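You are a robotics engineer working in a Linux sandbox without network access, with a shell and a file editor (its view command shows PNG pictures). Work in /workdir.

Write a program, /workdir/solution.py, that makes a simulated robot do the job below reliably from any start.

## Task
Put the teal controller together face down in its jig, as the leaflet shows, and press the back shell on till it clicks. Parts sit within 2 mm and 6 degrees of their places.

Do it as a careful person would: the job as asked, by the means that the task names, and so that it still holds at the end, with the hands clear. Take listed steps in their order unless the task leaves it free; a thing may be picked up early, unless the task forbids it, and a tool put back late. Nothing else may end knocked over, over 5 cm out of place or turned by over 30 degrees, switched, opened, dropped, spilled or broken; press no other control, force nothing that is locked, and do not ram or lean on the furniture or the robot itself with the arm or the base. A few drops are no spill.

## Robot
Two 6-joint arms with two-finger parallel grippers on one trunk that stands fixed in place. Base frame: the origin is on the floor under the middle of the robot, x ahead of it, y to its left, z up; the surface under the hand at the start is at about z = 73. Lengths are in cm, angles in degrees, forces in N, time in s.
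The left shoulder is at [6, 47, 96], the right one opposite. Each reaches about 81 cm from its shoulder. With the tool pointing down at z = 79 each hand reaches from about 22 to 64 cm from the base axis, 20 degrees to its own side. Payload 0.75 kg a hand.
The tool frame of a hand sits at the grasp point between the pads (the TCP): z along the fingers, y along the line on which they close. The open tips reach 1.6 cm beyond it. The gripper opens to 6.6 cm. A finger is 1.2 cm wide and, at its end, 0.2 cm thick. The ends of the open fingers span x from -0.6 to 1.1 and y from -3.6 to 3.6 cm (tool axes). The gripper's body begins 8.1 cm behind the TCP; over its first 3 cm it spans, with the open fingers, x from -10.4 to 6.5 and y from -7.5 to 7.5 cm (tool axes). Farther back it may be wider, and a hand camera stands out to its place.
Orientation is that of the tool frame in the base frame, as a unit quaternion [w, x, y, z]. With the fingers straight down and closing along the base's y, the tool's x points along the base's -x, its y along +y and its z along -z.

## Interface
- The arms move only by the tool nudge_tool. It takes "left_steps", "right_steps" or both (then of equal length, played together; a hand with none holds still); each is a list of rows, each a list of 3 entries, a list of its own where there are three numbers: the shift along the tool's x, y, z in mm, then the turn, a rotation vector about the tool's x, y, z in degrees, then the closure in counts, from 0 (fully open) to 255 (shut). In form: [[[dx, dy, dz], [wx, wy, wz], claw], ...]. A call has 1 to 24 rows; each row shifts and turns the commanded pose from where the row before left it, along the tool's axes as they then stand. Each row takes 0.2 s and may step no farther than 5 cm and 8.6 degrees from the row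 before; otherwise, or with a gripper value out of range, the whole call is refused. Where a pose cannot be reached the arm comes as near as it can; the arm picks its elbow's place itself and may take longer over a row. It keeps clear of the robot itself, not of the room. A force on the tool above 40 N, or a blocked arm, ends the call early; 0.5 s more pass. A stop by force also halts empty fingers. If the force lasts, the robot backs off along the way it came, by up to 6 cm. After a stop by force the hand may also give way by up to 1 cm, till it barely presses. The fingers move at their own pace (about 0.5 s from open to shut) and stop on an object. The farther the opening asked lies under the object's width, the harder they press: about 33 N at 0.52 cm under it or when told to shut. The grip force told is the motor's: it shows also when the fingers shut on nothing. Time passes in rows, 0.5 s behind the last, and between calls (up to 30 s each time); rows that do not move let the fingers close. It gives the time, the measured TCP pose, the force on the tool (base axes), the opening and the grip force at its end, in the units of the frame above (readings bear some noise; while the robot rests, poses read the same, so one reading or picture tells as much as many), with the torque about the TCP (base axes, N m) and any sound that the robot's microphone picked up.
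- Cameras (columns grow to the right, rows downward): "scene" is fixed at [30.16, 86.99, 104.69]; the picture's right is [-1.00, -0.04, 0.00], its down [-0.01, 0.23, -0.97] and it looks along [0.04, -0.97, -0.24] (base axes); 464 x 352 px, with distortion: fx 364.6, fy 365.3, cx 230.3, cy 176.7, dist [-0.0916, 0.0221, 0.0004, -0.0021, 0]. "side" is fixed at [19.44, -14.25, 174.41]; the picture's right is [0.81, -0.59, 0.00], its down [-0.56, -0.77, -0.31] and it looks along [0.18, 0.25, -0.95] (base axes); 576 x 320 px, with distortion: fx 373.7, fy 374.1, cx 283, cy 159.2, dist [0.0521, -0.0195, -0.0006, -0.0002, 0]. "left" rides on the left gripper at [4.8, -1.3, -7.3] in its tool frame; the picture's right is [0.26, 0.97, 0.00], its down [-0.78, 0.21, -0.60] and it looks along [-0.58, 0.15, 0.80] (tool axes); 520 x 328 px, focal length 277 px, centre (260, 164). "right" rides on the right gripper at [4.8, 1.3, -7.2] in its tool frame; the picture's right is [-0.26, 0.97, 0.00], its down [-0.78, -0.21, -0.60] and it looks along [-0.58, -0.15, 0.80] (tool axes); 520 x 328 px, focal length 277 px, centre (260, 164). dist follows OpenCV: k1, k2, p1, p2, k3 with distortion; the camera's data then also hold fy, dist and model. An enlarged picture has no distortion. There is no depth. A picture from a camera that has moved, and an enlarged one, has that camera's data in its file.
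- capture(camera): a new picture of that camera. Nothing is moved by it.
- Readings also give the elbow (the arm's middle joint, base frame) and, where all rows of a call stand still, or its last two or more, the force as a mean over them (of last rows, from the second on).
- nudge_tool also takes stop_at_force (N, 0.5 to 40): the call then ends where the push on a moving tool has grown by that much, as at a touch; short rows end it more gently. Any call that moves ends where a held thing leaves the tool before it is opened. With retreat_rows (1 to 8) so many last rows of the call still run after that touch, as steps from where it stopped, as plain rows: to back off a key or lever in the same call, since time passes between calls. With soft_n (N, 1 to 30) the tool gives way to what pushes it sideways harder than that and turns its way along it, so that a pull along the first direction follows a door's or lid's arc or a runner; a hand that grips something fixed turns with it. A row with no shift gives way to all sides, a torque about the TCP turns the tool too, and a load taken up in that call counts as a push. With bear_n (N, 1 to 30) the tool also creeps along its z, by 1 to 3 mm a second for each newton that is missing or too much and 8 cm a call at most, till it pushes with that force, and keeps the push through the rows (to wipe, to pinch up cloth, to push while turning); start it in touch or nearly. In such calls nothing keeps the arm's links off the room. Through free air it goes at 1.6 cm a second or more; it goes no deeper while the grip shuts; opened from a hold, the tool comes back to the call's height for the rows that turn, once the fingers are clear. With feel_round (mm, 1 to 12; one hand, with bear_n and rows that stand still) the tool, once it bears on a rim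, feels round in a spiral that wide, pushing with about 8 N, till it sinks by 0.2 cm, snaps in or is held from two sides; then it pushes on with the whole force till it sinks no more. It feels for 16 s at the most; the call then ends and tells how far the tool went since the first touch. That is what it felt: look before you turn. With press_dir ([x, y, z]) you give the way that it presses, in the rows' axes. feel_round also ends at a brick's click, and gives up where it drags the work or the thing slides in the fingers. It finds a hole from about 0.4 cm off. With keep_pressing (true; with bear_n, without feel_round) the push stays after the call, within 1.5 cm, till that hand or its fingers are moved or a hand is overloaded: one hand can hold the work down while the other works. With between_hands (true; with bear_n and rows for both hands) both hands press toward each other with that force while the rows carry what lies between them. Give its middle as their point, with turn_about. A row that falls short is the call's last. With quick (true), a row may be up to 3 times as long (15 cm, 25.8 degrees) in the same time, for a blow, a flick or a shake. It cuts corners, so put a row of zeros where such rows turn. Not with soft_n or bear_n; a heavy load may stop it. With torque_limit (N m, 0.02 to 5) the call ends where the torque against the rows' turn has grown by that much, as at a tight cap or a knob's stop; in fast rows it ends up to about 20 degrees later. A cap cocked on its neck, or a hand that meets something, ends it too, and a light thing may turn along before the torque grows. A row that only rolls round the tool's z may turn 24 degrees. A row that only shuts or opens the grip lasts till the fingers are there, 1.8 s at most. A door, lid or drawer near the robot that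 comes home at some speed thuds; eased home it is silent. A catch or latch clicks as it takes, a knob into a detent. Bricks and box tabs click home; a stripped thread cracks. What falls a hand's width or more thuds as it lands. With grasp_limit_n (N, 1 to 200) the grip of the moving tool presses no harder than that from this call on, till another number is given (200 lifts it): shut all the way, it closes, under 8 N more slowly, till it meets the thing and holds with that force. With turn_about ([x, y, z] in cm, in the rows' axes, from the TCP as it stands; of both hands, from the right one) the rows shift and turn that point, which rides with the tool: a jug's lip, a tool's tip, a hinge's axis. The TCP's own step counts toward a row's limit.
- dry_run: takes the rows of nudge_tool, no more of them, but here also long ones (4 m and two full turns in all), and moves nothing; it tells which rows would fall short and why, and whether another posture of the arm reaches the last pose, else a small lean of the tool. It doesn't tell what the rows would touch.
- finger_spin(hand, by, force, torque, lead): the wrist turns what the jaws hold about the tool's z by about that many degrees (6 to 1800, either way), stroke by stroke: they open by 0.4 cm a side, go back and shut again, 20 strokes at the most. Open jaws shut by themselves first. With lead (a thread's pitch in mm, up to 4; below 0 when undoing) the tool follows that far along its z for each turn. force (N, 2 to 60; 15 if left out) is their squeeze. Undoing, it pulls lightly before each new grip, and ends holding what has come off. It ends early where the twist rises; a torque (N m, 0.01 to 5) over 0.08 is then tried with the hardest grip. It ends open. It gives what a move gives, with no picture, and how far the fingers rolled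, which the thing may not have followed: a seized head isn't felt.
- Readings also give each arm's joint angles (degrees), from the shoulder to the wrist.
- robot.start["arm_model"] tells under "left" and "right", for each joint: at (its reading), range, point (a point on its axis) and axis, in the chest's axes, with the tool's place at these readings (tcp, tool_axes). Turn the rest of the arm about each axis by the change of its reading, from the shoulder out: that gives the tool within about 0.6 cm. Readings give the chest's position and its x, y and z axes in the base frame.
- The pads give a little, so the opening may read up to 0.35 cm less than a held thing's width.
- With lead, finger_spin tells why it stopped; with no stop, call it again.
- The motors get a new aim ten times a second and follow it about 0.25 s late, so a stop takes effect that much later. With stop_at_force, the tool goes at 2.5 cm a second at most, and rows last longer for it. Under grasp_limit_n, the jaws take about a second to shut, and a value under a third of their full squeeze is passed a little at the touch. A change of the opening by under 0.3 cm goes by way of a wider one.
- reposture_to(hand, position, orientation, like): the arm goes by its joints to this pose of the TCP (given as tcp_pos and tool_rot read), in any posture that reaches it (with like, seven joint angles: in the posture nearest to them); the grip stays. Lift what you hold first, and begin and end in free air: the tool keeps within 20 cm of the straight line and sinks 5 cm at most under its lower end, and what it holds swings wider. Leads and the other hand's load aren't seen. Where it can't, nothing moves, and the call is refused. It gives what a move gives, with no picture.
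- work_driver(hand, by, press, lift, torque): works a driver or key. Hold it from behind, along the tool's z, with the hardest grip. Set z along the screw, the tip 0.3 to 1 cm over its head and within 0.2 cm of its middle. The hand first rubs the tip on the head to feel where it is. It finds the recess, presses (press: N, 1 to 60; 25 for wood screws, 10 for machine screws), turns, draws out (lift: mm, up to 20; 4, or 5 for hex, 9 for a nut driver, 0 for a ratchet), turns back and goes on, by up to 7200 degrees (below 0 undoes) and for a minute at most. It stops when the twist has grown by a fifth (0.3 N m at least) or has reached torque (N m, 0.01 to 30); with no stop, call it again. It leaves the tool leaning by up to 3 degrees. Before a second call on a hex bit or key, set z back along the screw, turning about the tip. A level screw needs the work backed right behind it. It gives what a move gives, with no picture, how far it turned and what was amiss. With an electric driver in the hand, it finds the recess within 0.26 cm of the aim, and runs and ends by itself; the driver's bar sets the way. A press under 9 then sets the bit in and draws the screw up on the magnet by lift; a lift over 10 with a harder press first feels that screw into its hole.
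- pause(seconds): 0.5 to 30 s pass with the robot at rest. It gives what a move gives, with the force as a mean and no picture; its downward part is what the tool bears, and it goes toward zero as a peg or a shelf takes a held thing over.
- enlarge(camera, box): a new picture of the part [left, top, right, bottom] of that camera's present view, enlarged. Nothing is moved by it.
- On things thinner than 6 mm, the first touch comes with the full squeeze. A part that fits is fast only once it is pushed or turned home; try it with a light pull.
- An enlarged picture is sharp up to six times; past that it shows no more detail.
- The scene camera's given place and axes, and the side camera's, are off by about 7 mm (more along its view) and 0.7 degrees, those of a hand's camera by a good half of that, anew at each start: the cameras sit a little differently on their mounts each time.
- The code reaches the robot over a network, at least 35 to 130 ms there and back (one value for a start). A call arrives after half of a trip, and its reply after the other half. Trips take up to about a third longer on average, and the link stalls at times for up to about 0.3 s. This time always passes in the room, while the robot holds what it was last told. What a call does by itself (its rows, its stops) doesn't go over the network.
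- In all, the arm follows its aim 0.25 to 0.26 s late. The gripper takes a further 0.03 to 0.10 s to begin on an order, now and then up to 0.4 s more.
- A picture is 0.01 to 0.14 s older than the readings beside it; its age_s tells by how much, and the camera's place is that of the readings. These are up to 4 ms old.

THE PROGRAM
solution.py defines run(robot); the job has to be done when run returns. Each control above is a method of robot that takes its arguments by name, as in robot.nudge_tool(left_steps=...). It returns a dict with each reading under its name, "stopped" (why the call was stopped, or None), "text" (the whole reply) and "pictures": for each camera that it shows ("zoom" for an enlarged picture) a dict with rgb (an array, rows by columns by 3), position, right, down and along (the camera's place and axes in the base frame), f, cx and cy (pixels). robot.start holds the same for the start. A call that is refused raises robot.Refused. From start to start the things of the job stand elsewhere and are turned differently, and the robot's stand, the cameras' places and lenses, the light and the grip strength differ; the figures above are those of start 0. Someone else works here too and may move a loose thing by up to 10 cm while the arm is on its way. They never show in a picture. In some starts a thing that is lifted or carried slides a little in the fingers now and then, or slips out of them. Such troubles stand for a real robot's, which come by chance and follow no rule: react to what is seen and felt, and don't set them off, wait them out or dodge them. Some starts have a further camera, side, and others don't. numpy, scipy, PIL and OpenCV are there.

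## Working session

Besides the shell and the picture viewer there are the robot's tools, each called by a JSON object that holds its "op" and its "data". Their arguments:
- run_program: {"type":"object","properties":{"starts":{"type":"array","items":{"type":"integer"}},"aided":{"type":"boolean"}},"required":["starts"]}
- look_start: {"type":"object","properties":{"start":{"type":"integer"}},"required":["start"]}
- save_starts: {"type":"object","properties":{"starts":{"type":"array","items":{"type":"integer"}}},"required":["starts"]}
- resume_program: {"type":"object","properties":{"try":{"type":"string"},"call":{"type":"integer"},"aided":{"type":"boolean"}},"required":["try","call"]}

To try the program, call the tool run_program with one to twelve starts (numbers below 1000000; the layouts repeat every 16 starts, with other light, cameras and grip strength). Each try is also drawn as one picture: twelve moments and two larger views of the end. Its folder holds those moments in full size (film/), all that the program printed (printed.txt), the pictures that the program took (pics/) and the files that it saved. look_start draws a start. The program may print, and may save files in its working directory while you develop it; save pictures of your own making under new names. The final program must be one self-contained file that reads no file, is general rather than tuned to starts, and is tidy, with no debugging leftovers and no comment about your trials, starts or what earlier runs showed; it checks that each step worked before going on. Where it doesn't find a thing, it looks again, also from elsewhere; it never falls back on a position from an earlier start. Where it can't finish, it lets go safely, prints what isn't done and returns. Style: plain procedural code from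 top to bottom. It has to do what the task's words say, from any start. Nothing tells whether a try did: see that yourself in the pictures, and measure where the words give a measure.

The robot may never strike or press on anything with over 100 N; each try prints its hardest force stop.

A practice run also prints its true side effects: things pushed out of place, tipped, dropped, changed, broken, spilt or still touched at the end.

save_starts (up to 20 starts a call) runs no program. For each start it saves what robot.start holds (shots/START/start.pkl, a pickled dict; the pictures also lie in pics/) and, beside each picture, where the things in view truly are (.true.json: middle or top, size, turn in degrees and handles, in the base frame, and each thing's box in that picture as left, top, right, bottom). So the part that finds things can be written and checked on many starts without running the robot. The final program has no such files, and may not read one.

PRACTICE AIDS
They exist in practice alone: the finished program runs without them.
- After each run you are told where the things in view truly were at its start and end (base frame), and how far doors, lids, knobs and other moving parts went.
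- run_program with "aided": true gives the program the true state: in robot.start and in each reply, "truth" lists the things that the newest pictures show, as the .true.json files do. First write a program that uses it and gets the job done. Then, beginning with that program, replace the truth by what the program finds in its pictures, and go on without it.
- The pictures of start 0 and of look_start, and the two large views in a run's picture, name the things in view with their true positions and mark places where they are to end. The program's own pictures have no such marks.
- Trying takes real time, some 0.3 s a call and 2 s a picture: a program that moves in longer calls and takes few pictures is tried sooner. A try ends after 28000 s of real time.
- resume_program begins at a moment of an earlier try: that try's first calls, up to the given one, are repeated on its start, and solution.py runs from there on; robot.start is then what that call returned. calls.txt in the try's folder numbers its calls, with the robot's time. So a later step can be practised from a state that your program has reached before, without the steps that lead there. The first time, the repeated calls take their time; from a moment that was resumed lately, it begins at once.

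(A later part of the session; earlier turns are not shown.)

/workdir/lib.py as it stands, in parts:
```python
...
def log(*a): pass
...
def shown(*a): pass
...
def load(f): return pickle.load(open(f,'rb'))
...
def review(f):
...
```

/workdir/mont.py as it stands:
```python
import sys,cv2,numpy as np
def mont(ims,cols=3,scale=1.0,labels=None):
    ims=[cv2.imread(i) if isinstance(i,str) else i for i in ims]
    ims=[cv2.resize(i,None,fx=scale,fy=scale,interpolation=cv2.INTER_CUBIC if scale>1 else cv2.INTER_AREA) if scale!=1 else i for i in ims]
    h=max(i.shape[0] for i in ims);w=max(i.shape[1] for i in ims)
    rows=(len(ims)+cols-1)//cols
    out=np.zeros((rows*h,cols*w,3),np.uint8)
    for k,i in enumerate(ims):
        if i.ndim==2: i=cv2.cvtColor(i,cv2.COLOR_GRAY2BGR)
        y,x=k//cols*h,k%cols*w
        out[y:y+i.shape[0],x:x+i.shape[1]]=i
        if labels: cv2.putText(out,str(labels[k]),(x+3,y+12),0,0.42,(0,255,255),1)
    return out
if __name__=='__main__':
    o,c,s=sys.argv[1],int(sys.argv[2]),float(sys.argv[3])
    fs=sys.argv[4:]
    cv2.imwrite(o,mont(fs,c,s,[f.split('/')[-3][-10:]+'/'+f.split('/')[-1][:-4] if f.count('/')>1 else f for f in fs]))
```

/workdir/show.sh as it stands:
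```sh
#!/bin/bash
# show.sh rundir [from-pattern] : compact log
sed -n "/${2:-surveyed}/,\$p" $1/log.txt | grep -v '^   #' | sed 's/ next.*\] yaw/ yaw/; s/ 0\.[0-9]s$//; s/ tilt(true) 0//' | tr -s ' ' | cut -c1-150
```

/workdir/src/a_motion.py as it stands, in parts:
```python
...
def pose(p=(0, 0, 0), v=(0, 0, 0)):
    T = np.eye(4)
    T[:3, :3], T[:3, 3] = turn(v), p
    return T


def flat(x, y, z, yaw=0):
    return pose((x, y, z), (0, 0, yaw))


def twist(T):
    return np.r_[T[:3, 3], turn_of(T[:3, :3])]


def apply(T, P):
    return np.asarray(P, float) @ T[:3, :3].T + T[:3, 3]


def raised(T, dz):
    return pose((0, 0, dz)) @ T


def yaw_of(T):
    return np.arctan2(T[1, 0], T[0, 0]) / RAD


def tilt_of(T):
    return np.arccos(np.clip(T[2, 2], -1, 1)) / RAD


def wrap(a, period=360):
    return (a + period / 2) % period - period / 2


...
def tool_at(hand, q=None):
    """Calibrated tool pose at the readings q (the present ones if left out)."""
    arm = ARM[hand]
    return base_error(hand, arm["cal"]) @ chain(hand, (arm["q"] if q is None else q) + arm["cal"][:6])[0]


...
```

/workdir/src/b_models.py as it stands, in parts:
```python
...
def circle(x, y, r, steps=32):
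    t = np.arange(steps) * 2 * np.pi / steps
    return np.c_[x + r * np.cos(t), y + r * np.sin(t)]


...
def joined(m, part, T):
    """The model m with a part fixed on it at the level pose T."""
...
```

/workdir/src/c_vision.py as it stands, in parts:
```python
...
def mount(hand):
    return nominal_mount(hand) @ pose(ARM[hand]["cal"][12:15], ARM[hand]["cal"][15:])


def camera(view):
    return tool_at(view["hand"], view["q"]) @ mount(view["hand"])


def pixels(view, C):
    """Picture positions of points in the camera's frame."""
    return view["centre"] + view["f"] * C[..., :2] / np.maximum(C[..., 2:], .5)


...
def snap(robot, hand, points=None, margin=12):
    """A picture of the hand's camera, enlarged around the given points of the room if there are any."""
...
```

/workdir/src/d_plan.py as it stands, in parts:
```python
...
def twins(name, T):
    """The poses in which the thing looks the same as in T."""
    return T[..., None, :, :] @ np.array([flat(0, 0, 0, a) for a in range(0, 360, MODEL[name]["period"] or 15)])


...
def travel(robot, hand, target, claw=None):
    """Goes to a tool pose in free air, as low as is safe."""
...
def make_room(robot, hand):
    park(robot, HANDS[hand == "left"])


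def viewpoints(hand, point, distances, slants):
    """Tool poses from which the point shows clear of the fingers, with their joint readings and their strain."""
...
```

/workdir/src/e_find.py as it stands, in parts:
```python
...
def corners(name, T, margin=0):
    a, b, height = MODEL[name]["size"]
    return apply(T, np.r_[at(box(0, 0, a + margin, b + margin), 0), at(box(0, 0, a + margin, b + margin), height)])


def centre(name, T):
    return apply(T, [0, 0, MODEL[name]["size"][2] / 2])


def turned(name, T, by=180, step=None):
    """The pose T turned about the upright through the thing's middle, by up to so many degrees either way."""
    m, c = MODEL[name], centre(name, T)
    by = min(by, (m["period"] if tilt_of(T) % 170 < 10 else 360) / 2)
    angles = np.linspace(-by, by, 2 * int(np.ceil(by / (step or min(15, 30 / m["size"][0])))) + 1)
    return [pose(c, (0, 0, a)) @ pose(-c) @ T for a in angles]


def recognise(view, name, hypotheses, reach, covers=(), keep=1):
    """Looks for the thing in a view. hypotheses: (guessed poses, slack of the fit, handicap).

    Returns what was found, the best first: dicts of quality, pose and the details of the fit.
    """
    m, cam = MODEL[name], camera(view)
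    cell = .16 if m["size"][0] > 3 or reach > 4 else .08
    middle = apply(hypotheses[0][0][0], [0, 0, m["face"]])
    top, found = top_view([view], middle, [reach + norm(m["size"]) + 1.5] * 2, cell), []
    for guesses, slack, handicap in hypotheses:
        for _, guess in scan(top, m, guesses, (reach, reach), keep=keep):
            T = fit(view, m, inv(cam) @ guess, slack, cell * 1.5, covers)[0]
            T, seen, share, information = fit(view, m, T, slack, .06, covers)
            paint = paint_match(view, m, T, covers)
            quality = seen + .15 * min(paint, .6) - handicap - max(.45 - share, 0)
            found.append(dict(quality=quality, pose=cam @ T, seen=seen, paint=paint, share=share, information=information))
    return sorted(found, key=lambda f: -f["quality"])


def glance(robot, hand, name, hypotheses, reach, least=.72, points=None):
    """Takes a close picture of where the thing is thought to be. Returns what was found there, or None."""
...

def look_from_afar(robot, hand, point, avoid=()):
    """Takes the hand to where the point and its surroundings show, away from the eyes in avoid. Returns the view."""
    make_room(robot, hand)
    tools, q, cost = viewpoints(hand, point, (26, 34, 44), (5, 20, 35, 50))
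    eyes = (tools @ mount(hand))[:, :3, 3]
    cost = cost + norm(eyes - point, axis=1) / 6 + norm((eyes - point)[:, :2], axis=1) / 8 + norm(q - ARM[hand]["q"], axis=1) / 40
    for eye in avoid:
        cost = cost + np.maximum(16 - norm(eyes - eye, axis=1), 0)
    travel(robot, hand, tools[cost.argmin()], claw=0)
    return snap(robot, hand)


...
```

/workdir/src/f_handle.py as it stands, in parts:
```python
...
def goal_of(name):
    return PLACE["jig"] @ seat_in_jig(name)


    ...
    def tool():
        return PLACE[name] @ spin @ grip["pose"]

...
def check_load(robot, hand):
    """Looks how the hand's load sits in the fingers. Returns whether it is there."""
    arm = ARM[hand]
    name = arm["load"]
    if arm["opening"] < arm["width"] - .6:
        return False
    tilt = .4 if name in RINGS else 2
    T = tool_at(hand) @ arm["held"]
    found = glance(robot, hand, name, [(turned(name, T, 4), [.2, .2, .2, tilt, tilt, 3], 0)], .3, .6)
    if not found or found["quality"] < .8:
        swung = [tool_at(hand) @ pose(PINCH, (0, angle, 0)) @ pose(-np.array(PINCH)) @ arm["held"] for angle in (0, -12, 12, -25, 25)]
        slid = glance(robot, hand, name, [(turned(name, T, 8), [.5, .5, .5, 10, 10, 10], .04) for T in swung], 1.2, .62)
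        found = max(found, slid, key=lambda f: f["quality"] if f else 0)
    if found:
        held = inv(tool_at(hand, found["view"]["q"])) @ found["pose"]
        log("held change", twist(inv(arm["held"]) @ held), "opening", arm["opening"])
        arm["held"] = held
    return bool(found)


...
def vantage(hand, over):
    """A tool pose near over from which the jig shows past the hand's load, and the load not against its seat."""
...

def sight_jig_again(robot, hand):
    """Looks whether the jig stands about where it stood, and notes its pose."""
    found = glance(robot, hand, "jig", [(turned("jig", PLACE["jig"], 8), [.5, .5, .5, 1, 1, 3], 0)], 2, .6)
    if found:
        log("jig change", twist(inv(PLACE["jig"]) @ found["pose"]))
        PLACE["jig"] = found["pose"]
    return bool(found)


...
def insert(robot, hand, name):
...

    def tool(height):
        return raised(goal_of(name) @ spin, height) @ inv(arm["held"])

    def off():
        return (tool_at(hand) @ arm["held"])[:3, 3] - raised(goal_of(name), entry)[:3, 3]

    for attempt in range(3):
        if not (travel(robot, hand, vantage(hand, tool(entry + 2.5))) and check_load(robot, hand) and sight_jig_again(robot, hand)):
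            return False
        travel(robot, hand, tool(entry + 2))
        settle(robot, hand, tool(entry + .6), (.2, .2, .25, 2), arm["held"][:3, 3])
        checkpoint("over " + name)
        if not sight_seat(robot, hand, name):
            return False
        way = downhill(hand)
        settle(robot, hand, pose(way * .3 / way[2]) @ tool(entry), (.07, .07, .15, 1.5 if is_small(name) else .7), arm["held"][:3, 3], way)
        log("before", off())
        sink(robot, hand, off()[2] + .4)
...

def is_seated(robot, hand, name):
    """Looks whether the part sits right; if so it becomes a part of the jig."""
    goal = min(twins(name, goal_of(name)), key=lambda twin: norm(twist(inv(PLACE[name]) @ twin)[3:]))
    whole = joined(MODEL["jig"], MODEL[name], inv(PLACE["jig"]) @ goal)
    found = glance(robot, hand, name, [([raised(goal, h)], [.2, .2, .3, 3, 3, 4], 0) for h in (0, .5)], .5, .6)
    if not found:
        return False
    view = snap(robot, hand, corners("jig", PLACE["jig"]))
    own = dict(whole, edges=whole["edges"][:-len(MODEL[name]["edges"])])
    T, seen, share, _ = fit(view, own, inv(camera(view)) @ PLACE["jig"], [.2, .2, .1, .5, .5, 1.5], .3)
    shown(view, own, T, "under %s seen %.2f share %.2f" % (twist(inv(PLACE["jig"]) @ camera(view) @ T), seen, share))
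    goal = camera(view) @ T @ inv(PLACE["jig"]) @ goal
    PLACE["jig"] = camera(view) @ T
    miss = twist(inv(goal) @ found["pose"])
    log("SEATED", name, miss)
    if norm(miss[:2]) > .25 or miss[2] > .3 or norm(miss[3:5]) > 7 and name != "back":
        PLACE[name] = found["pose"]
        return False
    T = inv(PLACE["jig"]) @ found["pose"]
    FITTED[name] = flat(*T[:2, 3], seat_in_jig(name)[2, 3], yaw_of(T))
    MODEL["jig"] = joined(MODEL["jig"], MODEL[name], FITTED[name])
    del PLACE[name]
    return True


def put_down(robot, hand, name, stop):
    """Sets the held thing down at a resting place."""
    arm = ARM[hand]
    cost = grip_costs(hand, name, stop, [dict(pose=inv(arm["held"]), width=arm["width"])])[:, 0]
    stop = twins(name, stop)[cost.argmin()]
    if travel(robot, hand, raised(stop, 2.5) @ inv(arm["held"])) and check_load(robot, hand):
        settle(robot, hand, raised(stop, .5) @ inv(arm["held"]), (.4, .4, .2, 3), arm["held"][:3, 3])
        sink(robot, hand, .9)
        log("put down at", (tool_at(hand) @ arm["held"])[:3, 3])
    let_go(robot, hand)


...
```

```bash
cd /workdir; cat > t20.py <<'E'
from lib import *
def silhouette(view,T,solids):
    mask=np.zeros((HEIGHT,WIDTH),np.uint8)
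    for shape,z0,z1 in solids:
        u=pixels(view,apply(inv(camera(view))@T,np.r_[at(shape,z0),at(shape,z1)]))-.5
        cv2.fillConvexPoly(mask,cv2.convexHull(np.round(u*8).astype(np.int32)),1,shift=3)
    return mask>0
def cross_scores(view,T,angles):
    bars=[(box(0,0,1.2,.4),0,1.05),(box(0,0,.4,1.2),0,1.05)]
    masks=np.array([silhouette(view,T@flat(0,0,0,a),bars) for a in angles])
    zone=masks.any(0)&~masks.all(0)&~silhouette(view,T,[(circle(0,0,1.5),1.05,1.2)])&(view['free']>0)
    if zone.sum()<30: return np.zeros(len(angles)),0
    dark=-np.log(view['image'].max(2)[zone]+12)
    return np.array([np.corrcoef(dark,m[zone])[0,1] for m in masks]),zone.sum()
fs=[f for f in sorted(glob.glob('runs/0[12]*/o/*.pkl'))]
last=None
for f in fs:
    d=load(f)
    if d.get('name')!='key' or not d['found'] or not d['truth']: continue
    d,v=review(f); x=d['found'][0]; T=x['pose']
    if x['quality']<.7: continue
    A=np.arange(-45,45,2.5); s,n=cross_scores(v,T,A)
    e=wrap(yaw_of(T)+A-d['truth']['yaw'],90); k=s.argmax()
    far=abs(wrap(A-A[k],90))>12
    r='fit %.0f sil %.0f corr %.2f next %.2f'%(wrap(yaw_of(T)-d['truth']['yaw'],90),e[k],s[k],s[far].max())
    if int(f[-7:-4])%2==0 and '019' in f and int(f[-7:-4])>34: continue
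    print(f[5:-4],r,n,'held' if ARM[v['hand']]['load'] else '')
E
python3 t20.py
```

```text
019_start0/o/035 fit -9 sil 1 corr 0.54 next 0.22 1919 
019_start0/o/037 fit 1 sil 9 corr 0.35 next 0.21 1951 
019_start0/o/039 fit 0 sil 0 corr 0.82 next 0.50 6003 held
019_start15/o/024 fit -8 sil 12 corr 0.27 next 0.20 174 
019_start15/o/025 fit 2 sil 2 corr 0.71 next 0.35 2289 
019_start15/o/026 fit 2 sil 2 corr 0.66 next 0.34 4291 
019_start15/o/027 fit 2 sil 2 corr 0.83 next 0.41 6200 held
019_start15/o/028 fit 1 sil 1 corr 0.81 next 0.50 5584 held
019_start15/o/030 fit 3 sil 3 corr 0.74 next 0.51 5546 held
019_start15/o/032 fit 3 sil 3 corr 0.73 next 0.47 5541 held
019_start15/o/034 fit 3 sil 3 corr 0.72 next 0.51 5628 held
019_start7/o/028 fit -0 sil -0 corr 0.92 next 0.47 2599 
019_start7/o/029 fit -0 sil -0 corr 0.74 next 0.50 6314 
019_start7/o/030 fit 0 sil 0 corr 0.94 next 0.41 8481 held
019_start7/o/031 fit -0 sil -0 corr 0.83 next 0.45 8663 held
019_start7/o/033 fit 0 sil 0 corr 0.62 next 0.36 8703 held
019_start7/o/035 fit -0 sil -0 corr 0.76 next 0.36 8681 held
019_start7/o/037 fit 0 sil 0 corr 0.70 next 0.37 8472 held
019_start7/o/039 fit -0 sil -0 corr 0.78 next 0.37 8715 held
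019_start7/o/041 fit -0 sil -0 corr 0.70 next 0.41 8706 held
019_start7/o/043 fit 0 sil 0 corr 0.79 next 0.40 8733 held
019_start7/o/045 fit -0 sil -0 corr 0.74 next 0.44 8700 held
019_start7/o/047 fit -0 sil -0 corr 0.77 next 0.43 8698 held
022_start0/o/022 fit -24 sil 1 corr 0.46 next 0.23 1934 
022_start0/o/023 fit -24 sil 1 corr 0.44 next 0.22 1883 
022_start0/o/024 fit 1 sil 4 corr 0.42 next 0.28 1875 
022_start0/o/025 fit 18 sil 0 corr 0.44 next 0.20 1883 
022_start0/o/026 fit -25 sil -0 corr 0.45 next 0.20 1975 
022_start0/o/027 fit 1 sil 4 corr 0.47 next 0.33 1906 
022_start0/o/028 fit -19 sil -1 corr 0.42 next 0.19 1771 
022_start0/o/029 fit -25 sil -0 corr 0.47 next 0.20 1893 
022_start0/o/030 fit 1 sil 1 corr 0.42 next 0.35 1987 
022_start0/o/031 fit -11 sil -1 corr 0.44 next 0.19 1867 
022_start0/o/032 fit -25 sil 0 corr 0.42 next 0.20 1947 
022_start0/o/033 fit 1 sil -1 corr 0.47 next 0.39 1945 
022_start7/o/026 fit 0 sil 0 corr 0.91 next 0.52 2655 
022_start7/o/027 fit -0 sil -0 corr 0.93 next 0.46 2047 
022_start7/o/028 fit -0 sil -0 corr 0.78 next 0.47 4878 
022_start7/o/029 fit 0 sil 0 corr 0.95 next 0.42 7331 held
022_start7/o/030 fit -0 sil -0 corr 0.73 next 0.33 7511 held
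022_start7/o/034 fit 0 sil 3 corr 0.34 next 0.23 4039 
```

```bash
cd /workdir; python3 - <<'E'
import re
p='src/e_find.py'; s=open(p).read()
s=s.replace('''def recognise(view, name, hypotheses, reach, covers=(), keep=1):''','''def silhouette(view, T, solids):
    mask = np.zeros((HEIGHT, WIDTH), np.uint8)
    for shape, bottom, top in solids:
        u = pixels(view, apply(T, np.r_[at(shape, bottom), at(shape, top)])) - .5
        cv2.fillConvexPoly(mask, cv2.convexHull(np.round(u * 8).astype(np.int32)), 1, shift=3)
    return mask > 0


def align_cross(view, T):
    """The key's pose T in the camera's frame, turned till its cross covers what is dark under its disc."""
    poses = [T @ flat(0, 0, 0, angle) for angle in np.arange(-45, 45, 2.5)]
    masks = np.array([silhouette(view, G, [(box(0, 0, 1.2, .4), 0, 1.05), (box(0, 0, .4, 1.2), 0, 1.05)]) for G in poses])
    zone = masks.any(0) & ~masks.all(0) & ~silhouette(view, T, [(circle(0, 0, 1.5), 1.05, 1.2)]) & (view["free"] > 0)
    if zone.sum() < 300:
        return T
    light, masks = np.log(view["image"].max(2)[zone] + 12), masks[:, zone]
    return poses[(masks @ (light - light.mean()) / (masks.std(1) + 1e-3)).argmin()]


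def recognise(view, name, hypotheses, reach, covers=(), keep=1):''')
s=s.replace('''            T, seen, share, information = fit(view, m, T, slack, .06, covers)
''','''            if name == "key" and tilt_of(guess) < 45 and slack[5] > 5:
                T = align_cross(view, T)
            T, seen, share, information = fit(view, m, T, slack, .06, covers)
''')
s=s.replace('''def look_from_afar(robot, hand, point, avoid=()):
    """Takes the hand to where the point and its surroundings show, away from the eyes in avoid. Returns the view."""
    make_room(robot, hand)
    tools, q, cost = viewpoints(hand, point, (26, 34, 44), (5, 20, 35, 50))
''','''def look_aslant(robot, hand, point):
    """Takes the hand to where the point shows from close by and from the side, so that heights can be told."""
    tools, q, cost = viewpoints(hand, point, (17, 20, 24, 30), (35, 45))
    cost = cost + norm((tools @ mount(hand))[:, :3, 3] - point, axis=1) / 4 + norm(q - ARM[hand]["q"], axis=1) / 20
    travel(robot, hand, tools[cost.argmin()], claw=0)


def look_from_afar(robot, hand, point, avoid=()):
    """Takes the hand to where the point and its surroundings show, away from the eyes in avoid. Returns the view."""
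    make_room(robot, hand)
    tools, q, cost = viewpoints(hand, point, (26, 34, 44), (5, 20, 35, 50))
''')
open(p,'w').write(s)

p='src/f_handle.py'; s=open(p).read()
s=s.replace('''    found = glance(robot, hand, name, [(turned(name, T, 4), [.2, .2, .2, tilt, tilt, 3], 0)], .3, .6)''','''    found = glance(robot, hand, name, [(turned(name, T, 4), [.2, .2, .2, tilt, tilt, 6], 0)], .3, .6)''')
a=s.index('def is_seated'); b=s.index('def put_down')
s=s[:a]+'''def is_seated(robot, hand, name):
    """Looks whether the part sits right; if so it becomes a part of the jig."""
    goal = min(twins(name, goal_of(name)), key=lambda twin: norm(twist(inv(PLACE[name]) @ twin)[3:]))
    seat = inv(PLACE["jig"]) @ goal
    look_aslant(robot, hand, centre(name, goal))
    view, whole = snap(robot, hand, corners("jig", PLACE["jig"], 1)), joined(MODEL["jig"], MODEL[name], seat)
    own = dict(whole, edges=whole["edges"][:-len(MODEL[name]["edges"])])
    T, seen, share = max((fit(view, own, inv(camera(view)) @ PLACE["jig"] @ pose(shift), [.4, .4, .3, 1, 1, 2], .3)[:3]
                          for shift in at(np.r_[[[0, 0]], circle(0, 0, .4, 6)], 0)), key=lambda f: f[1])
    shown(view, own, T, "under %s seen %.2f share %.2f" % (twist(inv(PLACE["jig"]) @ camera(view) @ T), seen, share))
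    if seen < .6:
        return False
    PLACE["jig"] = camera(view) @ T
    goal = PLACE["jig"] @ seat
    found = glance(robot, hand, name, [(turned(name, goal, 3), [.1, .1, .05, .5, .5, 4], 0)]
                   + [([raised(goal, h)], [.2, .2, .3, 6, 6, 4], .04) for h in (.3, .7)], .4, .6)
    if not found:
        return False
    miss = twist(inv(goal) @ found["pose"])
    log("SEATED", name, miss)
    if norm(miss[:2]) > .25 or miss[2] > .3 or norm(miss[3:5]) > 7:
        PLACE[name] = found["pose"]
        return False
    T = inv(PLACE["jig"]) @ found["pose"]
    FITTED[name] = flat(*T[:2, 3], seat[2, 3], yaw_of(T))
    MODEL["jig"] = joined(MODEL["jig"], MODEL[name], FITTED[name])
    del PLACE[name]
    return True


'''+s[b:]
s=s.replace('''def sight_jig_again(robot, hand):
    """Looks whether the jig stands about where it stood, and notes its pose."""
    found = glance(robot, hand, "jig", [(turned("jig", PLACE["jig"], 8), [.5, .5, .5, 1, 1, 3], 0)], 2, .6)
    if found:
        log("jig change", twist(inv(PLACE["jig"]) @ found["pose"]))
        PLACE["jig"] = found["pose"]
    return bool(found)
''','''def sight_jig_again(robot, hand, reach=2, spin=8):
    """Looks whether the jig stands about where it stood, and notes its pose."""
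    found = glance(robot, hand, "jig", [(turned("jig", PLACE["jig"], spin), [.5, .5, .5, 1, 1, 3], 0)], reach, .6)
    if found:
        log("jig change", twist(inv(PLACE["jig"]) @ found["pose"]))
        PLACE["jig"] = found["pose"]
    return bool(found)


def regain_jig(robot, hand):
    """Looks for the jig all round the place where it stood, past what the hand holds."""
    last, over = PLACE["jig"], raised(tool_at(hand), 6)
    for shift in at(np.r_[[[0, 0]], circle(0, 0, 7, 5)], 0):
        PLACE["jig"] = pose(shift) @ last
        travel(robot, hand, vantage(hand, over))
        if sight_jig_again(robot, hand, 12, 45):
            return True
    PLACE["jig"] = last
    return False
''')
s=s.replace('''        if not (travel(robot, hand, vantage(hand, tool(entry + 2.5))) and check_load(robot, hand) and sight_jig_again(robot, hand)):
            return False
''','''        if not (travel(robot, hand, vantage(hand, tool(entry + 2.5))) and check_load(robot, hand)):
            return False
        if not sight_jig_again(robot, hand):
            if regain_jig(robot, hand):
                continue
            return False
''')
open(p,'w').write(s)
E
ls runs/022_start7/; ls runs/022_start15; tail -5 runs/022_start15/printed.txt
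```

```text
calls.txt
cp113.pkl
cp124.pkl
cp144.pkl
cp158.pkl
cp184.pkl
cp192.pkl
cp220.pkl
cp72.pkl
film
film.png
log.txt
o
pics
printed.txt
solution.py
survey.pkl
calls.txt
cp66.pkl
film
film.png
log.txt
o
pics
printed.txt
solution.py
survey.pkl
```

{"op": "run_program", "data": {"starts": [0,7,15,9], "aided": true}}

```text
start 0: the program ran to its end; ended at 383 s after 220 calls; force stops 0; side effects: none; picture: runs/023_start0/film.png
truly, at the start (base frame, cm): controller jig middle [47.0, 4.0, 74.5], turned -90.0 degrees; front shell middle [44.4, 31.7, 74.5], turned 12.0 degrees; orange pad button middle [35.9, -4.3, 74.2], turned -67.0 degrees; white pad button middle [31.4, 29.3, 74.2], turned 97.0 degrees; purple pad button middle [28.7, -2.8, 74.2], turned 150.0 degrees; yellow pad button middle [34.7, 34.8, 74.2], turned -3.0 degrees; direction key middle [29.8, 6.6, 74.2], turned 160.0 degrees; rubber key sheet middle [35.5, 6.0, 74.7], turned -94.0 degrees; main board middle [52.5, -15.5, 74.8], turned -97.0 degrees; pouch battery middle [47.5, -29.1, 74.0], turned 110.0 degrees; vibration motor middle [42.6, -21.5, 74.1], turned 112.0 degrees; back shell middle [31.0, -19.7, 74.5], turned -66.0 degrees; project mat middle [43.0, 4.0, 73.7], turned -90.0 degrees; controller leaflet middle [71.7, 10.6, 86.3], turned -93.0 degrees
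truly, at the end (base frame, cm): controller jig middle [47.0, 4.0, 74.5], turned -90.0 degrees; front shell middle [47.0, 4.0, 75.6], turned -90.0 degrees; white pad button middle [32.5, 28.8, 74.2], turned 70.0 degrees; purple pad button middle [46.9, 6.8, 74.9], turned -164.0 degrees; yellow pad button middle [34.7, 34.8, 74.2], turned -3.0 degrees; direction key middle [47.0, 0.0, 74.9], turned 90.0 degrees; rubber key sheet middle [35.5, 6.0, 74.7], turned -94.0 degrees; main board middle [52.5, -15.5, 74.8], turned -97.0 degrees; pouch battery middle [47.5, -29.1, 74.0], turned 110.0 degrees; vibration motor middle [42.6, -21.5, 74.1], turned 112.0 degrees; back shell middle [31.0, -19.7, 74.5], turned -66.0 degrees; project mat middle [43.0, 4.0, 73.7], turned -90.0 degrees; controller leaflet middle [71.7, 10.6, 86.3], turned -93.0 degrees

start 7: the program ran to its end; ended at 382 s after 195 calls; force stops 0; side effects: pad cross key is still touched; picture: runs/023_start7/film.png
truly, at the start (base frame, cm): controller jig middle [47.0, -11.0, 74.5], turned -90.0 degrees; front shell middle [34.2, 23.2, 74.5], turned -49.0 degrees; orange pad button middle [44.0, 12.5, 74.2], turned 53.0 degrees; white pad button middle [29.5, -12.8, 74.2], turned -178.0 degrees; purple pad button middle [39.2, -17.5, 74.2], turned 168.0 degrees; yellow pad button middle [40.6, 1.4, 74.2], turned 24.0 degrees; direction key middle [32.4, 8.9, 74.2], turned 47.0 degrees; rubber key sheet middle [35.5, -9.0, 74.7], turned -94.0 degrees; main board middle [52.5, -30.5, 74.8], turned -97.0 degrees; pouch battery middle [42.9, -40.6, 74.0], turned -34.0 degrees; vibration motor middle [28.6, -31.6, 74.1], turned -152.0 degrees; back shell middle [41.3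, -29.1, 74.5], turned -95.0 degrees; project mat middle [43.0, -11.0, 73.7], turned -90.0 degrees
truly, at the end (base frame, cm): controller jig middle [47.1, -11.0, 74.5], turned -90.0 degrees; front shell middle [47.1, -10.9, 75.6], turned -90.0 degrees; orange pad button middle [44.0, 12.5, 74.2], turned 53.0 degrees; white pad button middle [29.5, -12.8, 74.2], turned -178.0 degrees; purple pad button middle [39.2, -17.5, 74.2], turned 168.0 degrees; yellow pad button middle [40.6, 1.4, 74.2], turned 24.0 degrees; direction key middle [47.4, -14.9, 77.5], turned -8.0 degrees; rubber key sheet middle [35.5, -9.0, 74.7], turned -94.0 degrees; main board middle [52.5, -30.5, 74.8], turned -97.0 degrees; pouch battery middle [42.9, -40.6, 74.0], turned -34.0 degrees; vibration motor middle [28.6, -31.6, 74.1], turned -151.0 degrees; back shell middle [41.3, -29.1, 74.5], turned -95.0 degrees; project mat middle [43.0, -11.0, 73.7], turned -90.0 degrees; controller leaflet middle [72.6, -12.1, 86.3], turned -94.0 degrees; orange t-shirt middle [73.6, -46.7, 76.2], its own corners (two of the hem, then the upper outer ends) [[74.0, -54.6, 73.1], [73.2, -47.4, 73.1], [83.4, -41.8, 73.1], [65.9, -52.2, 73.1]], the middle of its top edge [75.8, -38.3, 73.5], 20% lying open

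start 15: the program ran to its end; ended at 340 s after 177 calls; force stops 0; side effects: pad cross key is still touched; picture: runs/023_start15/film.png
truly, at the start (base frame, cm): controller jig middle [52.0, -1.0, 74.5], turned -90.0 degrees; front shell middle [57.5, 18.0, 74.5], turned -84.0 degrees; orange pad button middle [38.1, 24.9, 74.2], turned 166.0 degrees; white pad button middle [45.6, 27.1, 74.2], turned 87.0 degrees; purple pad button middle [42.8, 10.1, 74.2], turned 100.0 degrees; yellow pad button middle [51.9, 28.1, 74.2], turned -19.0 degrees; direction key middle [31.3, -1.6, 74.0], turned -29.0 degrees; rubber key sheet middle [40.5, 1.0, 74.7], turned -94.0 degrees; main board middle [57.5, -20.5, 74.8], turned -97.0 degrees; pouch battery middle [40.3, -28.4, 74.0], turned 107.0 degrees; vibration motor middle [38.1, -8.4, 74.1], turned -19.0 degrees; back shell middle [38.5, -17.2, 74.5], turned -161.0 degrees; project mat middle [48.0, -1.0, 73.7], turned -90.0 degrees
truly, at the end (base frame, cm): controller jig middle [52.0, -1.0, 74.5], turned -90.0 degrees; front shell middle [52.1, -0.9, 75.6], turned -90.0 degrees; orange pad button middle [38.1, 24.9, 74.2], turned 166.0 degrees; white pad button middle [45.6, 27.1, 74.2], turned 87.0 degrees; purple pad button middle [42.8, 10.1, 74.2], turned 100.0 degrees; yellow pad button middle [51.9, 28.1, 74.2], turned -19.0 degrees; direction key middle [52.4, -4.8, 77.4], turned 179.0 degrees; rubber key sheet middle [40.5, 1.0, 74.7], turned -94.0 degrees; main board middle [57.5, -20.5, 74.8], turned -97.0 degrees; pouch battery middle [40.3, -28.4, 74.0], turned 107.0 degrees; vibration motor middle [38.1, -8.4, 74.1], turned -19.0 degrees; back shell middle [38.5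, -17.2, 74.5], turned -161.0 degrees; project mat middle [48.0, -1.0, 73.7], turned -90.0 degrees; controller leaflet middle [77.9, -2.2, 86.3], turned -85.0 degrees; orange t-shirt middle [78.6, -36.7, 76.2], its own corners (two of the hem, then the upper outer ends) [[79.0, -44.6, 73.1], [78.2, -37.4, 73.1], [88.4, -31.8, 73.1], [70.9, -42.2, 73.1]], the middle of its top edge [80.8, -28.3, 73.5], 20% lying open

start 9: the program ran to its end; ended at 563 s after 358 calls; force stops 0; side effects: pad front is still touched; picture: runs/023_start9/film.png
truly, at the start (base frame, cm): controller jig middle [47.0, -6.0, 74.5], turned -90.0 degrees; front shell middle [53.1, 17.1, 74.5], turned -77.0 degrees; orange pad button middle [31.1, 4.8, 74.2], turned 148.0 degrees; white pad button middle [27.4, -7.7, 74.2], turned -57.0 degrees; purple pad button middle [39.9, 15.6, 74.2], turned -122.0 degrees; yellow pad button middle [45.8, 7.7, 74.2], turned 35.0 degrees; direction key middle [28.9, 21.0, 74.2], turned -177.0 degrees; rubber key sheet middle [35.5, -4.0, 74.7], turned -94.0 degrees; main board middle [52.5, -25.5, 74.8], turned -97.0 degrees; pouch battery middle [44.4, -26.6, 74.0], turned -20.0 degrees; vibration motor middle [34.0, -14.7, 74.1], turned -150.0 degrees; back shell middle [33.3, -33.7, 74.5], turned 35.0 degrees; project mat middle [43.0, -6.0, 73.7], turned -90.0 degrees
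truly, at the end (base frame, cm): controller jig middle [47.0, -5.9, 74.5], turned -90.0 degrees; front shell middle [49.7, -8.7, 82.0], turned -118.0 degrees; orange pad button middle [51.9, -3.9, 81.8], turned 102.0 degrees; white pad button middle [52.3, -5.5, 81.0], turned -174.0 degrees; purple pad button middle [50.7, -6.2, 81.6], turned 32.0 degrees; yellow pad button middle [50.3, -4.6, 82.3], turned 89.0 degrees; direction key middle [47.5, -12.1, 81.1], turned 154.0 degrees; rubber key sheet middle [49.7, -8.8, 82.1], turned -118.0 degrees; main board middle [49.9, -9.0, 82.5], turned -119.0 degrees; pouch battery middle [44.4, -26.6, 74.0], turned -20.0 degrees; vibration motor middle [34.0, -14.7, 74.1], turned -150.0 degrees; back shell middle [33.3, -33.7, 74.5], turned 35.0 degrees; project mat middle [43.0, -6.0, 73.7], turned -90.0 degrees; controller leaflet middle [73.0, -3.9, 86.3], turned -85.0 degrees; orange t-shirt middle [73.6, -41.7, 76.2], its own corners (two of the hem, then the upper outer ends) [[74.0, -49.6, 73.1], [73.2, -42.4, 73.1], [83.4, -36.8, 73.1], [65.9, -47.2, 73.1]], the middle of its top edge [75.8, -33.3, 73.5], 20% lying open
```

```bash
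cd /workdir; echo == 9; ./show.sh runs/023_start9 'done front' | grep -v "held change\|holder change\|settled [0-9] \|CHECKPOINT over" | cut -c1-110 | tail -75
```

```text
== 9
 385.4 c230 CHECKPOINT done orange
 385.4 c230 PLAN white 1.2 right lean 20 1.4 None
 389.8 c232 see#64 white r r1.5 q 0.95 seen 0.86 paint 1.00 share 1.00 yaw -0.0 z 0.17
 391.8 c235 see#65 white r r0.6 q 0.93 seen 0.84 paint 1.00 share 1.00 yaw -0.0 z 0.11
 398.5 c243 shut 1.25 22.1 grip error [ 0.05 0. -0.02 -0.74 0.11 0.31]
 399.6 c245 see#66 white r r0.3 q 0.93 seen 0.84 paint 1.00 share 0.56 yaw -75.2 tilt 0.7 
 414.9 c249 see#67 white r r0.3 q 0.84 seen 0.83 paint 0.08 share 0.54 yaw -162.6 tilt 1.3 
 414.9 c250 see#68 jig r r2.0 q 0.88 seen 0.79 paint 0.96 share 0.56 yaw -88.9 tilt 0.5 
 414.9 c250 jig change [-0.08 -0.19 0.05 -0.88 -0.1 0.01]
 419.3 c254 see#69 seat change [ 0.03 0.02 0.17 0.69 -0.21 -0.27] seen 0.79 share 0.26
 420.2 c255 before [0.06 0.02 0.22]
 421.5 c256 after [-0.01 -0.05 -0.21] [-2.7 -3.6 2.6]
 424.7 c257 rubbed 0.07 [-0.02 -0.01 -0.58] [-1.8 -1.9 3.1]
 424.7 c258 see#70 seat change [ 0.03 0.04 0.01 0.27 -0.15 -0.34] seen 0.81 share 0.25
 424.7 c258 seen at [-0.05 -0.02 -0.57]
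 424.7 c258 down [-0.05 -0.02 -0.57] [-1.8 -1.9 3.1]
 430.4 c262 see#71 under [-0.03 -0.03 -0.08 -0.24 0.5 0.29] seen 0.76 share 0.68
 430.4 c263 see#72 white r r0.4 q 0.90 seen 0.81 paint 1.00 share 0.74 yaw -0.0 z 0.20
 430.4 c263 SEATED white [ 0.01 0.07 0.08 -1.01 -0.54 -2.3 ]
 430.4 c263 CHECKPOINT done white
 430.4 c263 PLAN yellow 1.6 left lean 20 1.4 None
 445.1 c267 see#73 yellow l r1.5 q 0.94 seen 0.85 paint 0.89 share 1.00 yaw 0.0 z 0.15
 447.7 c271 see#74 yellow l r0.6 q 0.93 seen 0.84 paint 0.74 share 1.00 yaw -0.0 z 0.05
 453.5 c278 shut 1.27 21.6 grip error [ 0.09 0. -0.01 0.7 0.59 -0.28]
 454.7 c280 see#75 yellow l r0.3 q 0.91 seen 0.82 paint 0.67 share 0.58 yaw 78.7 tilt 1.2 
 468.4 c284 see#76 yellow l r0.3 q 0.91 seen 0.82 paint 0.68 share 0.59 yaw 167.9 tilt 1.0 
 468.4 c285 see#77 jig l r2.0 q 0.81 seen 0.72 paint 0.97 share 0.62 yaw -88.4 tilt 0.8 
 468.4 c285 jig change [-0.07 0.01 -0.1 -0.27 0.17 0.15]
 471.8 c289 see#78 seat change [-0.03 -0.01 -0.02 0.28 -0.19 -0.37] seen 0.65 share 0.31
 472.7 c290 before [ 0.07 -0.08 0.23]
 474.1 c291 after [ 0.09 -0.03 -0.02] [-5.6 8.1 5.5]
 477.2 c292 rubbed 0.07 [ 0.11 -0.07 -0.04] [-0.9 1.1 6.5]
 480.4 c293 rubbed 0.12 [-0.02 0.06 -0.59] [-0.4 0.6 1.7]
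 480.4 c294 see#79 seat change [-0.03 0. -0.05 0.16 -0.31 -0.6 ] seen 0.64 share 0.31
 480.4 c294 seen at [-0.06 0.01 -0.54]
 480.4 c294 down [-0.06 0.01 -0.54] [-0.4 0.6 1.7]
 485.6 c298 see#80 under [-0.06 0.06 -0.07 -0.15 0.39 0.01] seen 0.74 share 0.56
 485.6 c299 see#81 yellow l r0.4 q 0.86 seen 0.77 paint 1.00 share 0.71 yaw 0.0 z 0.08
 485.6 c299 SEATED yellow [ 0.14 0.11 0.16 -0.72 0.48 -0.2 ]
 485.6 c299 CHECKPOINT done yellow
 485.6 c299 PLAN sheet 0.0 right lean 15 4.4 None
 503.6 c304 see#82 sheet r r1.5 q 0.95 seen 0.86 paint 1.00 share 0.78 yaw 0.6 z 0.04
 505.4 c307 see#83 sheet r r0.6 q 0.95 seen 0.86 paint 1.00 share 0.78 yaw 0.5 z 0.05
 508.8 c310 shut 4.33 12.8 grip error [ 0.07 0. -0.03 -0.49 -0.59 0.12]
 509.9 c312 see#84 sheet r r0.3 q 0.94 seen 0.85 paint 1.00 share 0.67 yaw -92.9 tilt 1.0 
 514.6 c314 see#85 sheet r r0.3 q 0.94 seen 0.85 paint 0.96 share 0.67 yaw -89.8 tilt 1.1 
 514.6 c315 see#86 jig r r2.0 q 0.85 seen 0.82 paint 0.97 share 0.39 yaw -89.1 tilt 1.0 
 514.6 c315 jig change [ 0.15 0.09 0.18 -0.15 0.17 -0.05]
 518.9 c319 see#87 seat change [ 0.07 -0.11 -0.06 0.08 -0.28 -0.01] seen 0.77 share 0.16
 522.8 c324 before [0.08 0.09 0.36]
 524.2 c325 after [-0.1 -0.05 -0.28] [-3.4 -3.5 1.8]
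 524.2 c326 see#88 seat change [-0.03 -0.01 0.05 0.35 -0.13 0.36] seen 0.79 share 0.25
 524.2 c326 seen at [-0.06 -0.08 -0.32]
 525.0 c327 down [-0.07 -0.09 -0.35] [ 0.9 -0.2 1.9]
 532.0 c331 see#89 under [-0.06 0.01 -0.04 -0.99 0.12 -0.43] seen 0.82 share 0.68
 532.0 c332 see#90 sheet r r0.4 q 0.95 seen 0.86 paint 1.00 share 0.90 yaw 0.5 z 0.16
 532.0 c332 SEATED sheet [ 0.13 0.06 0.1 -0.45 -0.42 1.12]
 532.0 c332 CHECKPOINT done sheet
 532.0 c332 PLAN board 0.0 right lean 15 4.8 None
 535.8 c334 see#91 board r r1.5 q 0.90 seen 0.85 paint 0.28 share 0.84 yaw 0.8 z 0.22
 537.7 c337 see#92 board r r0.6 q 0.90 seen 0.85 paint 0.34 share 0.83 yaw 0.7 z 0.23
 541.9 c341 shut 4.69 21.5 grip error [ 0.06 0. -0. 0.18 0.01 -0.17]
 543.1 c343 see#93 board r r0.3 q 0.89 seen 0.84 paint 0.36 share 0.74 yaw -95.9 tilt 2.5 
 546.8 c345 see#94 board r r0.3 q 0.93 seen 0.86 paint 0.47 share 0.75 yaw -90.1 tilt 0.8 
 546.8 c346 see#95 jig r r2.0 q 0.69 seen 0.79 paint 0.52 share 0.28 yaw -88.8 tilt 2.1 
 546.8 c346 jig change [0.02 0.35 0.31 1.69 0.04 0.44]
 551.1 c350 see#96 seat change [ 0.05 -0.29 -0.19 -0.11 -0.12 -0.08] seen 0.76 share 0.14
 551.9 c351 before [0.11 0.03 0.25]
 552.9 c352 after [-0.02 -0.05 -0.33] [-2.4 -0.9 1.2]
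 552.9 c353 see#97 seat change [ 0. -0.01 -0.06 -0.66 0.05 -0.06] seen 0.80 share 0.21
 552.9 c353 seen at [-0.03 -0.05 -0.26]
 553.7 c354 down [-0.09 -0.07 -0.48] [-1.3 -0.5 2.1]
 563.2 c358 see#98 under [ 0.15 0.12 0.55 0.91 -1.82 1.68] seen 0.47 share 0.55
 563.2 c358 FAILED board
 563.2 c358 END
```

```bash
cd /workdir; echo == 7; ./show.sh runs/023_start7 'done front' | cut -c1-110 | head -42;  echo == 0; ./show.sh runs/023_start0 'done key' | cut -c1-110 | tail -34
```

```text
== 7
 269.9 c127 CHECKPOINT done front
 269.9 c127 PLAN key 0.7 right lean -20 2.9 None
 279.6 c130 see#26 key r r1.5 q 0.92 seen 0.83 paint 1.00 share 1.00 yaw 0.7 z 0.21
 279.6 c130 lies otherwise [ 0.19 0.07 -0.3 -11.19 0. -30.75]
 279.6 c130 PLAN key 0.6 right lean -15 2.9 None
 281.6 c132 see#27 key r r1.5 q 0.91 seen 0.82 paint 1.00 share 1.00 yaw 0.0 z 0.23
 283.6 c134 settled 2 [ 0. 0.06 0.11 0.13 -0.08 0.03]
 283.6 c135 see#28 key r r0.6 q 0.91 seen 0.82 paint 1.00 share 1.00 yaw -0.2 z 0.21
 286.2 c138 settled 3 [ 0.33 -0.11 -0.26 -0.2 0.09 -0.08]
 287.4 c139 shut 2.78 22.8 grip error [-0.02 -0. -0.04 -0.12 0.54 0.21]
 288.5 c141 see#29 key r r0.3 q 0.91 seen 0.82 paint 1.00 share 0.79 yaw 46.5 tilt 0.8 
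 288.5 c141 held change [-0.05 -0. 0.02 0.11 0.82 -0.22] opening 2.78
 292.6 c143 see#30 key r r0.3 q 0.91 seen 0.82 paint 1.00 share 0.78 yaw -0.5 tilt 0.8 
 292.6 c143 held change [ 0. 0. -0. -0.03 0.01 -0.1 ] opening 2.78
 292.6 c144 see#31 jig r r2.0 q 0.91 seen 0.82 paint 0.88 share 0.68 yaw -90.2 tilt 0.4 
 292.6 c144 jig change [ 0.01 0.02 0.08 -0.74 0.46 0.27]
 296.7 c147 settled 2 [-0.06 -0.09 0.02 -0.15 0.16 -0.03]
 296.7 c147 CHECKPOINT over key
 296.7 c148 see#32 seat change [ 0.01 -0.04 0.03 0.04 0.04 0.01] seen 0.78 share 0.31
 296.7 c148 holder change [-0. -0. 0. -0.06 -0.08 -0.14]
 297.6 c149 settled 1 [-0.58 -0.13 0.3 -0.13 0.05 -0.08]
 297.6 c149 before [0.11 0.08 0.26]
 298.6 c150 after [0.17 0.12 0.1 ] [-4.8 -2.8 9.1]
 301.8 c151 rubbed 0.07 [0.26 0.18 0.09] [-5.6 -4.1 8.7]
 304.9 c152 rubbed 0.12 [0.27 0.18 0.09] [-3.3 -3.4 8.9]
 308.1 c153 rubbed 0.12 [0.27 0.16 0.08] [-5.6 -3.1 8.2]
 311.2 c154 rubbed 0.18 [0.21 0.13 0.05] [-4. -2.4 11.1]
 314.4 c155 rubbed 0.18 [0.25 0.15 0.06] [-2.7 -2. 9.2]
 317.6 c156 rubbed 0.25 [0.18 0.09 0. ] [-3.2 -2. 9. ]
 317.6 c157 see#33 seat change [-0.06 0.05 0.03 -0.3 -0.24 0.02] seen 0.70 share 0.32
 317.6 c157 holder change [-0.05 0.04 -0.04 0.1 0.09 -0.11]
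 317.6 c157 seen at [ 0.07 -0.02 0. ]
 321.9 c160 see#34 key r r0.3 q 0.77 seen 0.68 paint 1.00 share 0.78 yaw -2.0 tilt 3.3 
 321.9 c161 see#35 key r r1.2 q 0.86 seen 0.81 paint 1.00 share 0.76 yaw -1.6 tilt 9.6 
 321.9 c161 held change [ 0.19 0.04 0.06 1.97 -9.48 -1.23] opening 2.78
 321.9 c162 see#36 jig r r2.0 q 0.90 seen 0.81 paint 0.89 share 0.66 yaw -90.9 tilt 0.8 
 321.9 c162 jig change [ 0.06 -0.05 0.08 0.04 -0.74 -0.49]
 327.9 c166 settled 3 [-0.62 -0.11 -0.36 -0.17 0.07 0.02]
 327.9 c166 CHECKPOINT over key
 327.9 c167 see#37 seat change [-0.03 0.05 -0.03 -0.11 -0.03 0.22] seen 0.75 share 0.33
 327.9 c167 holder change [-0.02 0.02 -0.03 0.12 0.31 0.06]
 329.5 c169 settled 2 [-0.49 -0.36 -0. -0.11 0.18 0.16]
== 0
 349.8 c188 see#50 orange l r0.3 q 0.88 seen 0.79 paint 1.00 share 0.51 yaw 74.6 tilt 1.1 
 349.8 c188 held change [-0.01 -0.01 0.05 -0.35 -0.25 -0.1 ] opening 1.25
 349.8 c189 see#51 jig l r2.0 q 0.91 seen 0.82 paint 1.00 share 0.46 yaw -89.7 tilt 1.3 
 349.8 c189 jig change [0.06 0. 0.07 0.24 0.85 0.41]
 353.7 c192 settled 2 [-0.11 -0.44 -0.01 -0.21 -0.16 0.15]
 353.7 c192 CHECKPOINT over orange
 353.7 c193 see#52 seat change [-0.03 -0. -0.03 0.23 -0.32 -0.43] seen 0.80 share 0.37
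 353.7 c193 holder change [ 0.01 -0. 0.03 -0.07 0. 0. ]
 355.8 c195 settled 2 [ 0.04 -0.12 0.72 0.13 0.18 0.05]
 355.8 c195 before [ 0.04 -0.04 0.19]
 357.0 c196 after [-0.09 0.08 -0.37] [-6.6 4.9 1.7]
 357.0 c197 see#53 seat change [-0.02 0.02 -0.02 0.08 -0.27 0.16] seen 0.77 share 0.34
 357.0 c197 holder change [ 0. 0.01 0.03 -0.04 0.03 0.18]
 357.0 c197 seen at [-0.08 0.06 -0.38]
 357.0 c197 down [-0.08 0.06 -0.38] [-6.6 4.9 1.7]
 362.4 c201 see#54 under [ 0.01 -0. 0. -0.71 -0.68 -0.23] seen 0.81 share 0.54
 362.4 c202 see#55 orange l r0.4 q 0.91 seen 0.82 paint 1.00 share 0.71 yaw 0.0 z 0.17
 362.4 c202 SEATED orange [-0.03 0.08 0.14 -0.34 -0.67 -0.65]
 362.4 c202 CHECKPOINT done orange
 362.4 c202 PLAN white 0.1 left lean 5 1.4 None
 369.7 c205 see#56 white l r1.5 q 0.91 seen 0.82 paint 1.00 share 1.00 yaw 0.0 z 0.08
 372.1 c207 settled 2 [ 0.25 0.06 -0.12 0.16 0.29 -0.1 ]
 372.1 c208 see#57 white l r0.6 q 0.87 seen 0.81 paint 0.40 share 1.00 yaw 0.0 z 0.02
 374.9 c211 settled 3 [-0.35 0.78 -0.33 0.29 0.44 0.08]
 376.3 c212 shut 1.25 22.9 grip error [-0.07 0. -0.06 -0.29 1.06 0.04]
 377.5 c214 see#58 white l r0.3 q 0.59 seen 0.69 paint -0.62 share 0.54 yaw -49.0 tilt 3.3 
 377.5 c215 see#59 white l r1.2 q 0.37 seen 0.32 paint 0.97 share 0.51 yaw -58.7 tilt 23.8 
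 380.5 c217 PLAN white 0.1 left lean 5 1.4 None
 382.3 c219 see#60 white l r1.5 q 0.73 seen 0.64 paint 1.00 share 1.00 yaw 0.0 tilt(true) 81 z 0.49
 382.3 c220 see#61 white l r1.5 q 0.89 seen 0.83 paint 1.00 share 1.00 yaw -0.0 tilt(true) 81 z 0.66
 382.3 c220 lies otherwise [-2.68 0.44 4.16 16.97 80.64 4.94]
 382.3 c220 PLAN white inf left lean -50 1.4 None
 382.3 c220 FAILED white
 382.3 c220 END
```

```bash
cd /workdir; python3 mont.py v/a.png 3 1 runs/023_start9/o/095.jpg runs/023_start9/o/096.jpg runs/023_start9/o/097.jpg runs/023_start9/o/098.jpg runs/023_start7/o/032.jpg runs/023_start7/o/033.jpg; tail -8 runs/023_start9/calls.txt | cut -c1-250; grep -h "PLAN\|before\|after\|rubbed\|seen at" runs/023_start{9,0,15}/log.txt | awk '{$1="";$2="";print}' | tr -s ' ' | sed 's/ None//; s/\] \[.* \([-0-9.]*\) *\]$/] F\1/' | awk '/PLAN/{printf "\n%s %s %s:",$2,$4,$6;next}{printf "%s",$0}' | sed 's/rubbed/r/g; s/before/b/g; s/after/a/g; s/seen at/s/g; s/0\././g' | grep -v ':$'
```

```text
351 551.9 s nudge_tool
352 552.9 s nudge_tool
353 552.9 s capture
354 553.7 s nudge_tool
355 559.2 s nudge_tool
356 561.0 s nudge_tool
357 563.2 s nudge_tool
358 563.3 s enlarge

front left 30: b [ .06 -.13 .41] a [-.14 -.06 -.17] F2.9 r .07 [-.06 .08 -.52] F1.9 s [-.03 .06 -.5 ]
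key right -10: b [.11 .16 .38] a [.11 .06 .06] F8.6 r .07 [.13 .08 .06] F8.2 r .12 [.13 .08 .06] F8.4 r .12 [.14 .09 .06] F7.5 r .18 [.14 .08 .06] F7.4 r .18 [.16 .12 .07] F r .25 [.2 .12 .08] F6.8 s [.21 .06 .08] b [.01 .04 .25] a [-.11 -.01 -.36] F3.1 s [-.15 -.06 -.46]
purple left 25: b [ .12 -.07 .3 ] a [ .01 -.05 -.01] F4.9 r .07 [-.13 .12 -.57] F3.6 s [-.02 .02 -.55]
orange right 15: b [.07 .02 .31] a [-.07 -.13 -.33] F2.6 s [-.09 -.04 -.34]
white right 20: b [.06 .02 .22] a [-.01 -.05 -.21] F2.6 r .07 [-.02 -.01 -.58] F3.1 s [-.05 -.02 -.57]
yellow left 20: b [ .07 -.08 .23] a [ .09 -.03 -.02] F5.5 r .07 [ .11 -.07 -.04] F6.5 r .12 [-.02 .06 -.59] F1.7 s [-.06 .01 -.54]
sheet right 15: b [.08 .09 .36] a [-.1 -.05 -.28] F1.8 s [-.06 -.08 -.32]
board right 15: b [.11 .03 .25] a [-.02 -.05 -.33] F1.2 s [-.03 -.05 -.26]
front left 15: b [ .15 -.08 .34] a [-.04 .05 -.37] F3.1 s [-.04 .02 -.38]
key left -15: b [ .1 -.1 .3] a [ .15 -.18 .09] F6.4 r .07 [ .25 -.29 .06] F8.8 r .12 [ .25 -.26 .07] F6.7 r .12 [ .27 -.32 .05] F7.1 r .18 [ .21 -.26 .03] F8.5 r .18 [ . -.05 -.6 ] F3.6 s [-.07 .04 -.59]
purple left 5: b [ .01 -.06 .3 ] a [-.1 .14 -.34] F1.8 s [-.11 .1 -.36]
orange left 10: b [ .04 -.04 .19] a [-.09 .08 -.37] F1.7 s [-.08 .06 -.38]
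front left 30: b [ .16 -.09 .43] a [-.05 .07 -.32] F4.2 s [-.05 .05 -.26]
key right -20: b [.04 .13 .27] a [.02 .08 .16] F9.5 r .07 [.07 .13 .16] F9.3 r .12 [.08 .13 .16] F9.6 r .12 [.11 .18 .14] F11.6 r .18 [.14 .2 .14] F8.8 r .18 [.11 .16 .14] F11.4 r .25 [.09 .14 .13] F1.5 s [.03 .16 .15] b [.09 .09 .45] a [.08 .01 .21] F7.5 r .07 [.14 .05 .2 ] F r .12 [.16 .06 .2 ] F8.5 r .12 [.16 .07 .2 ] F6.7 r .18 [.18 .05 .17] F7.7 r .18 [.22 .03 .16] F7.9 r .25 [.33 .06 .19] F9.3 s [.26 .04 .15] b [.05 .02 .21] a [.1 .07 .2 ] F8.7 r .07 [.15 .05 .17] F12.1 r .12 [.17 .05 .16] F1.8 r .12 [.19 .04 .17] F9.8 r .18 [.23 .03 .16] F9.9 r .18 [.24 .02 .15] F r .25 [.26 .02 .14] F8.3 s [.21 .03 .14]
```

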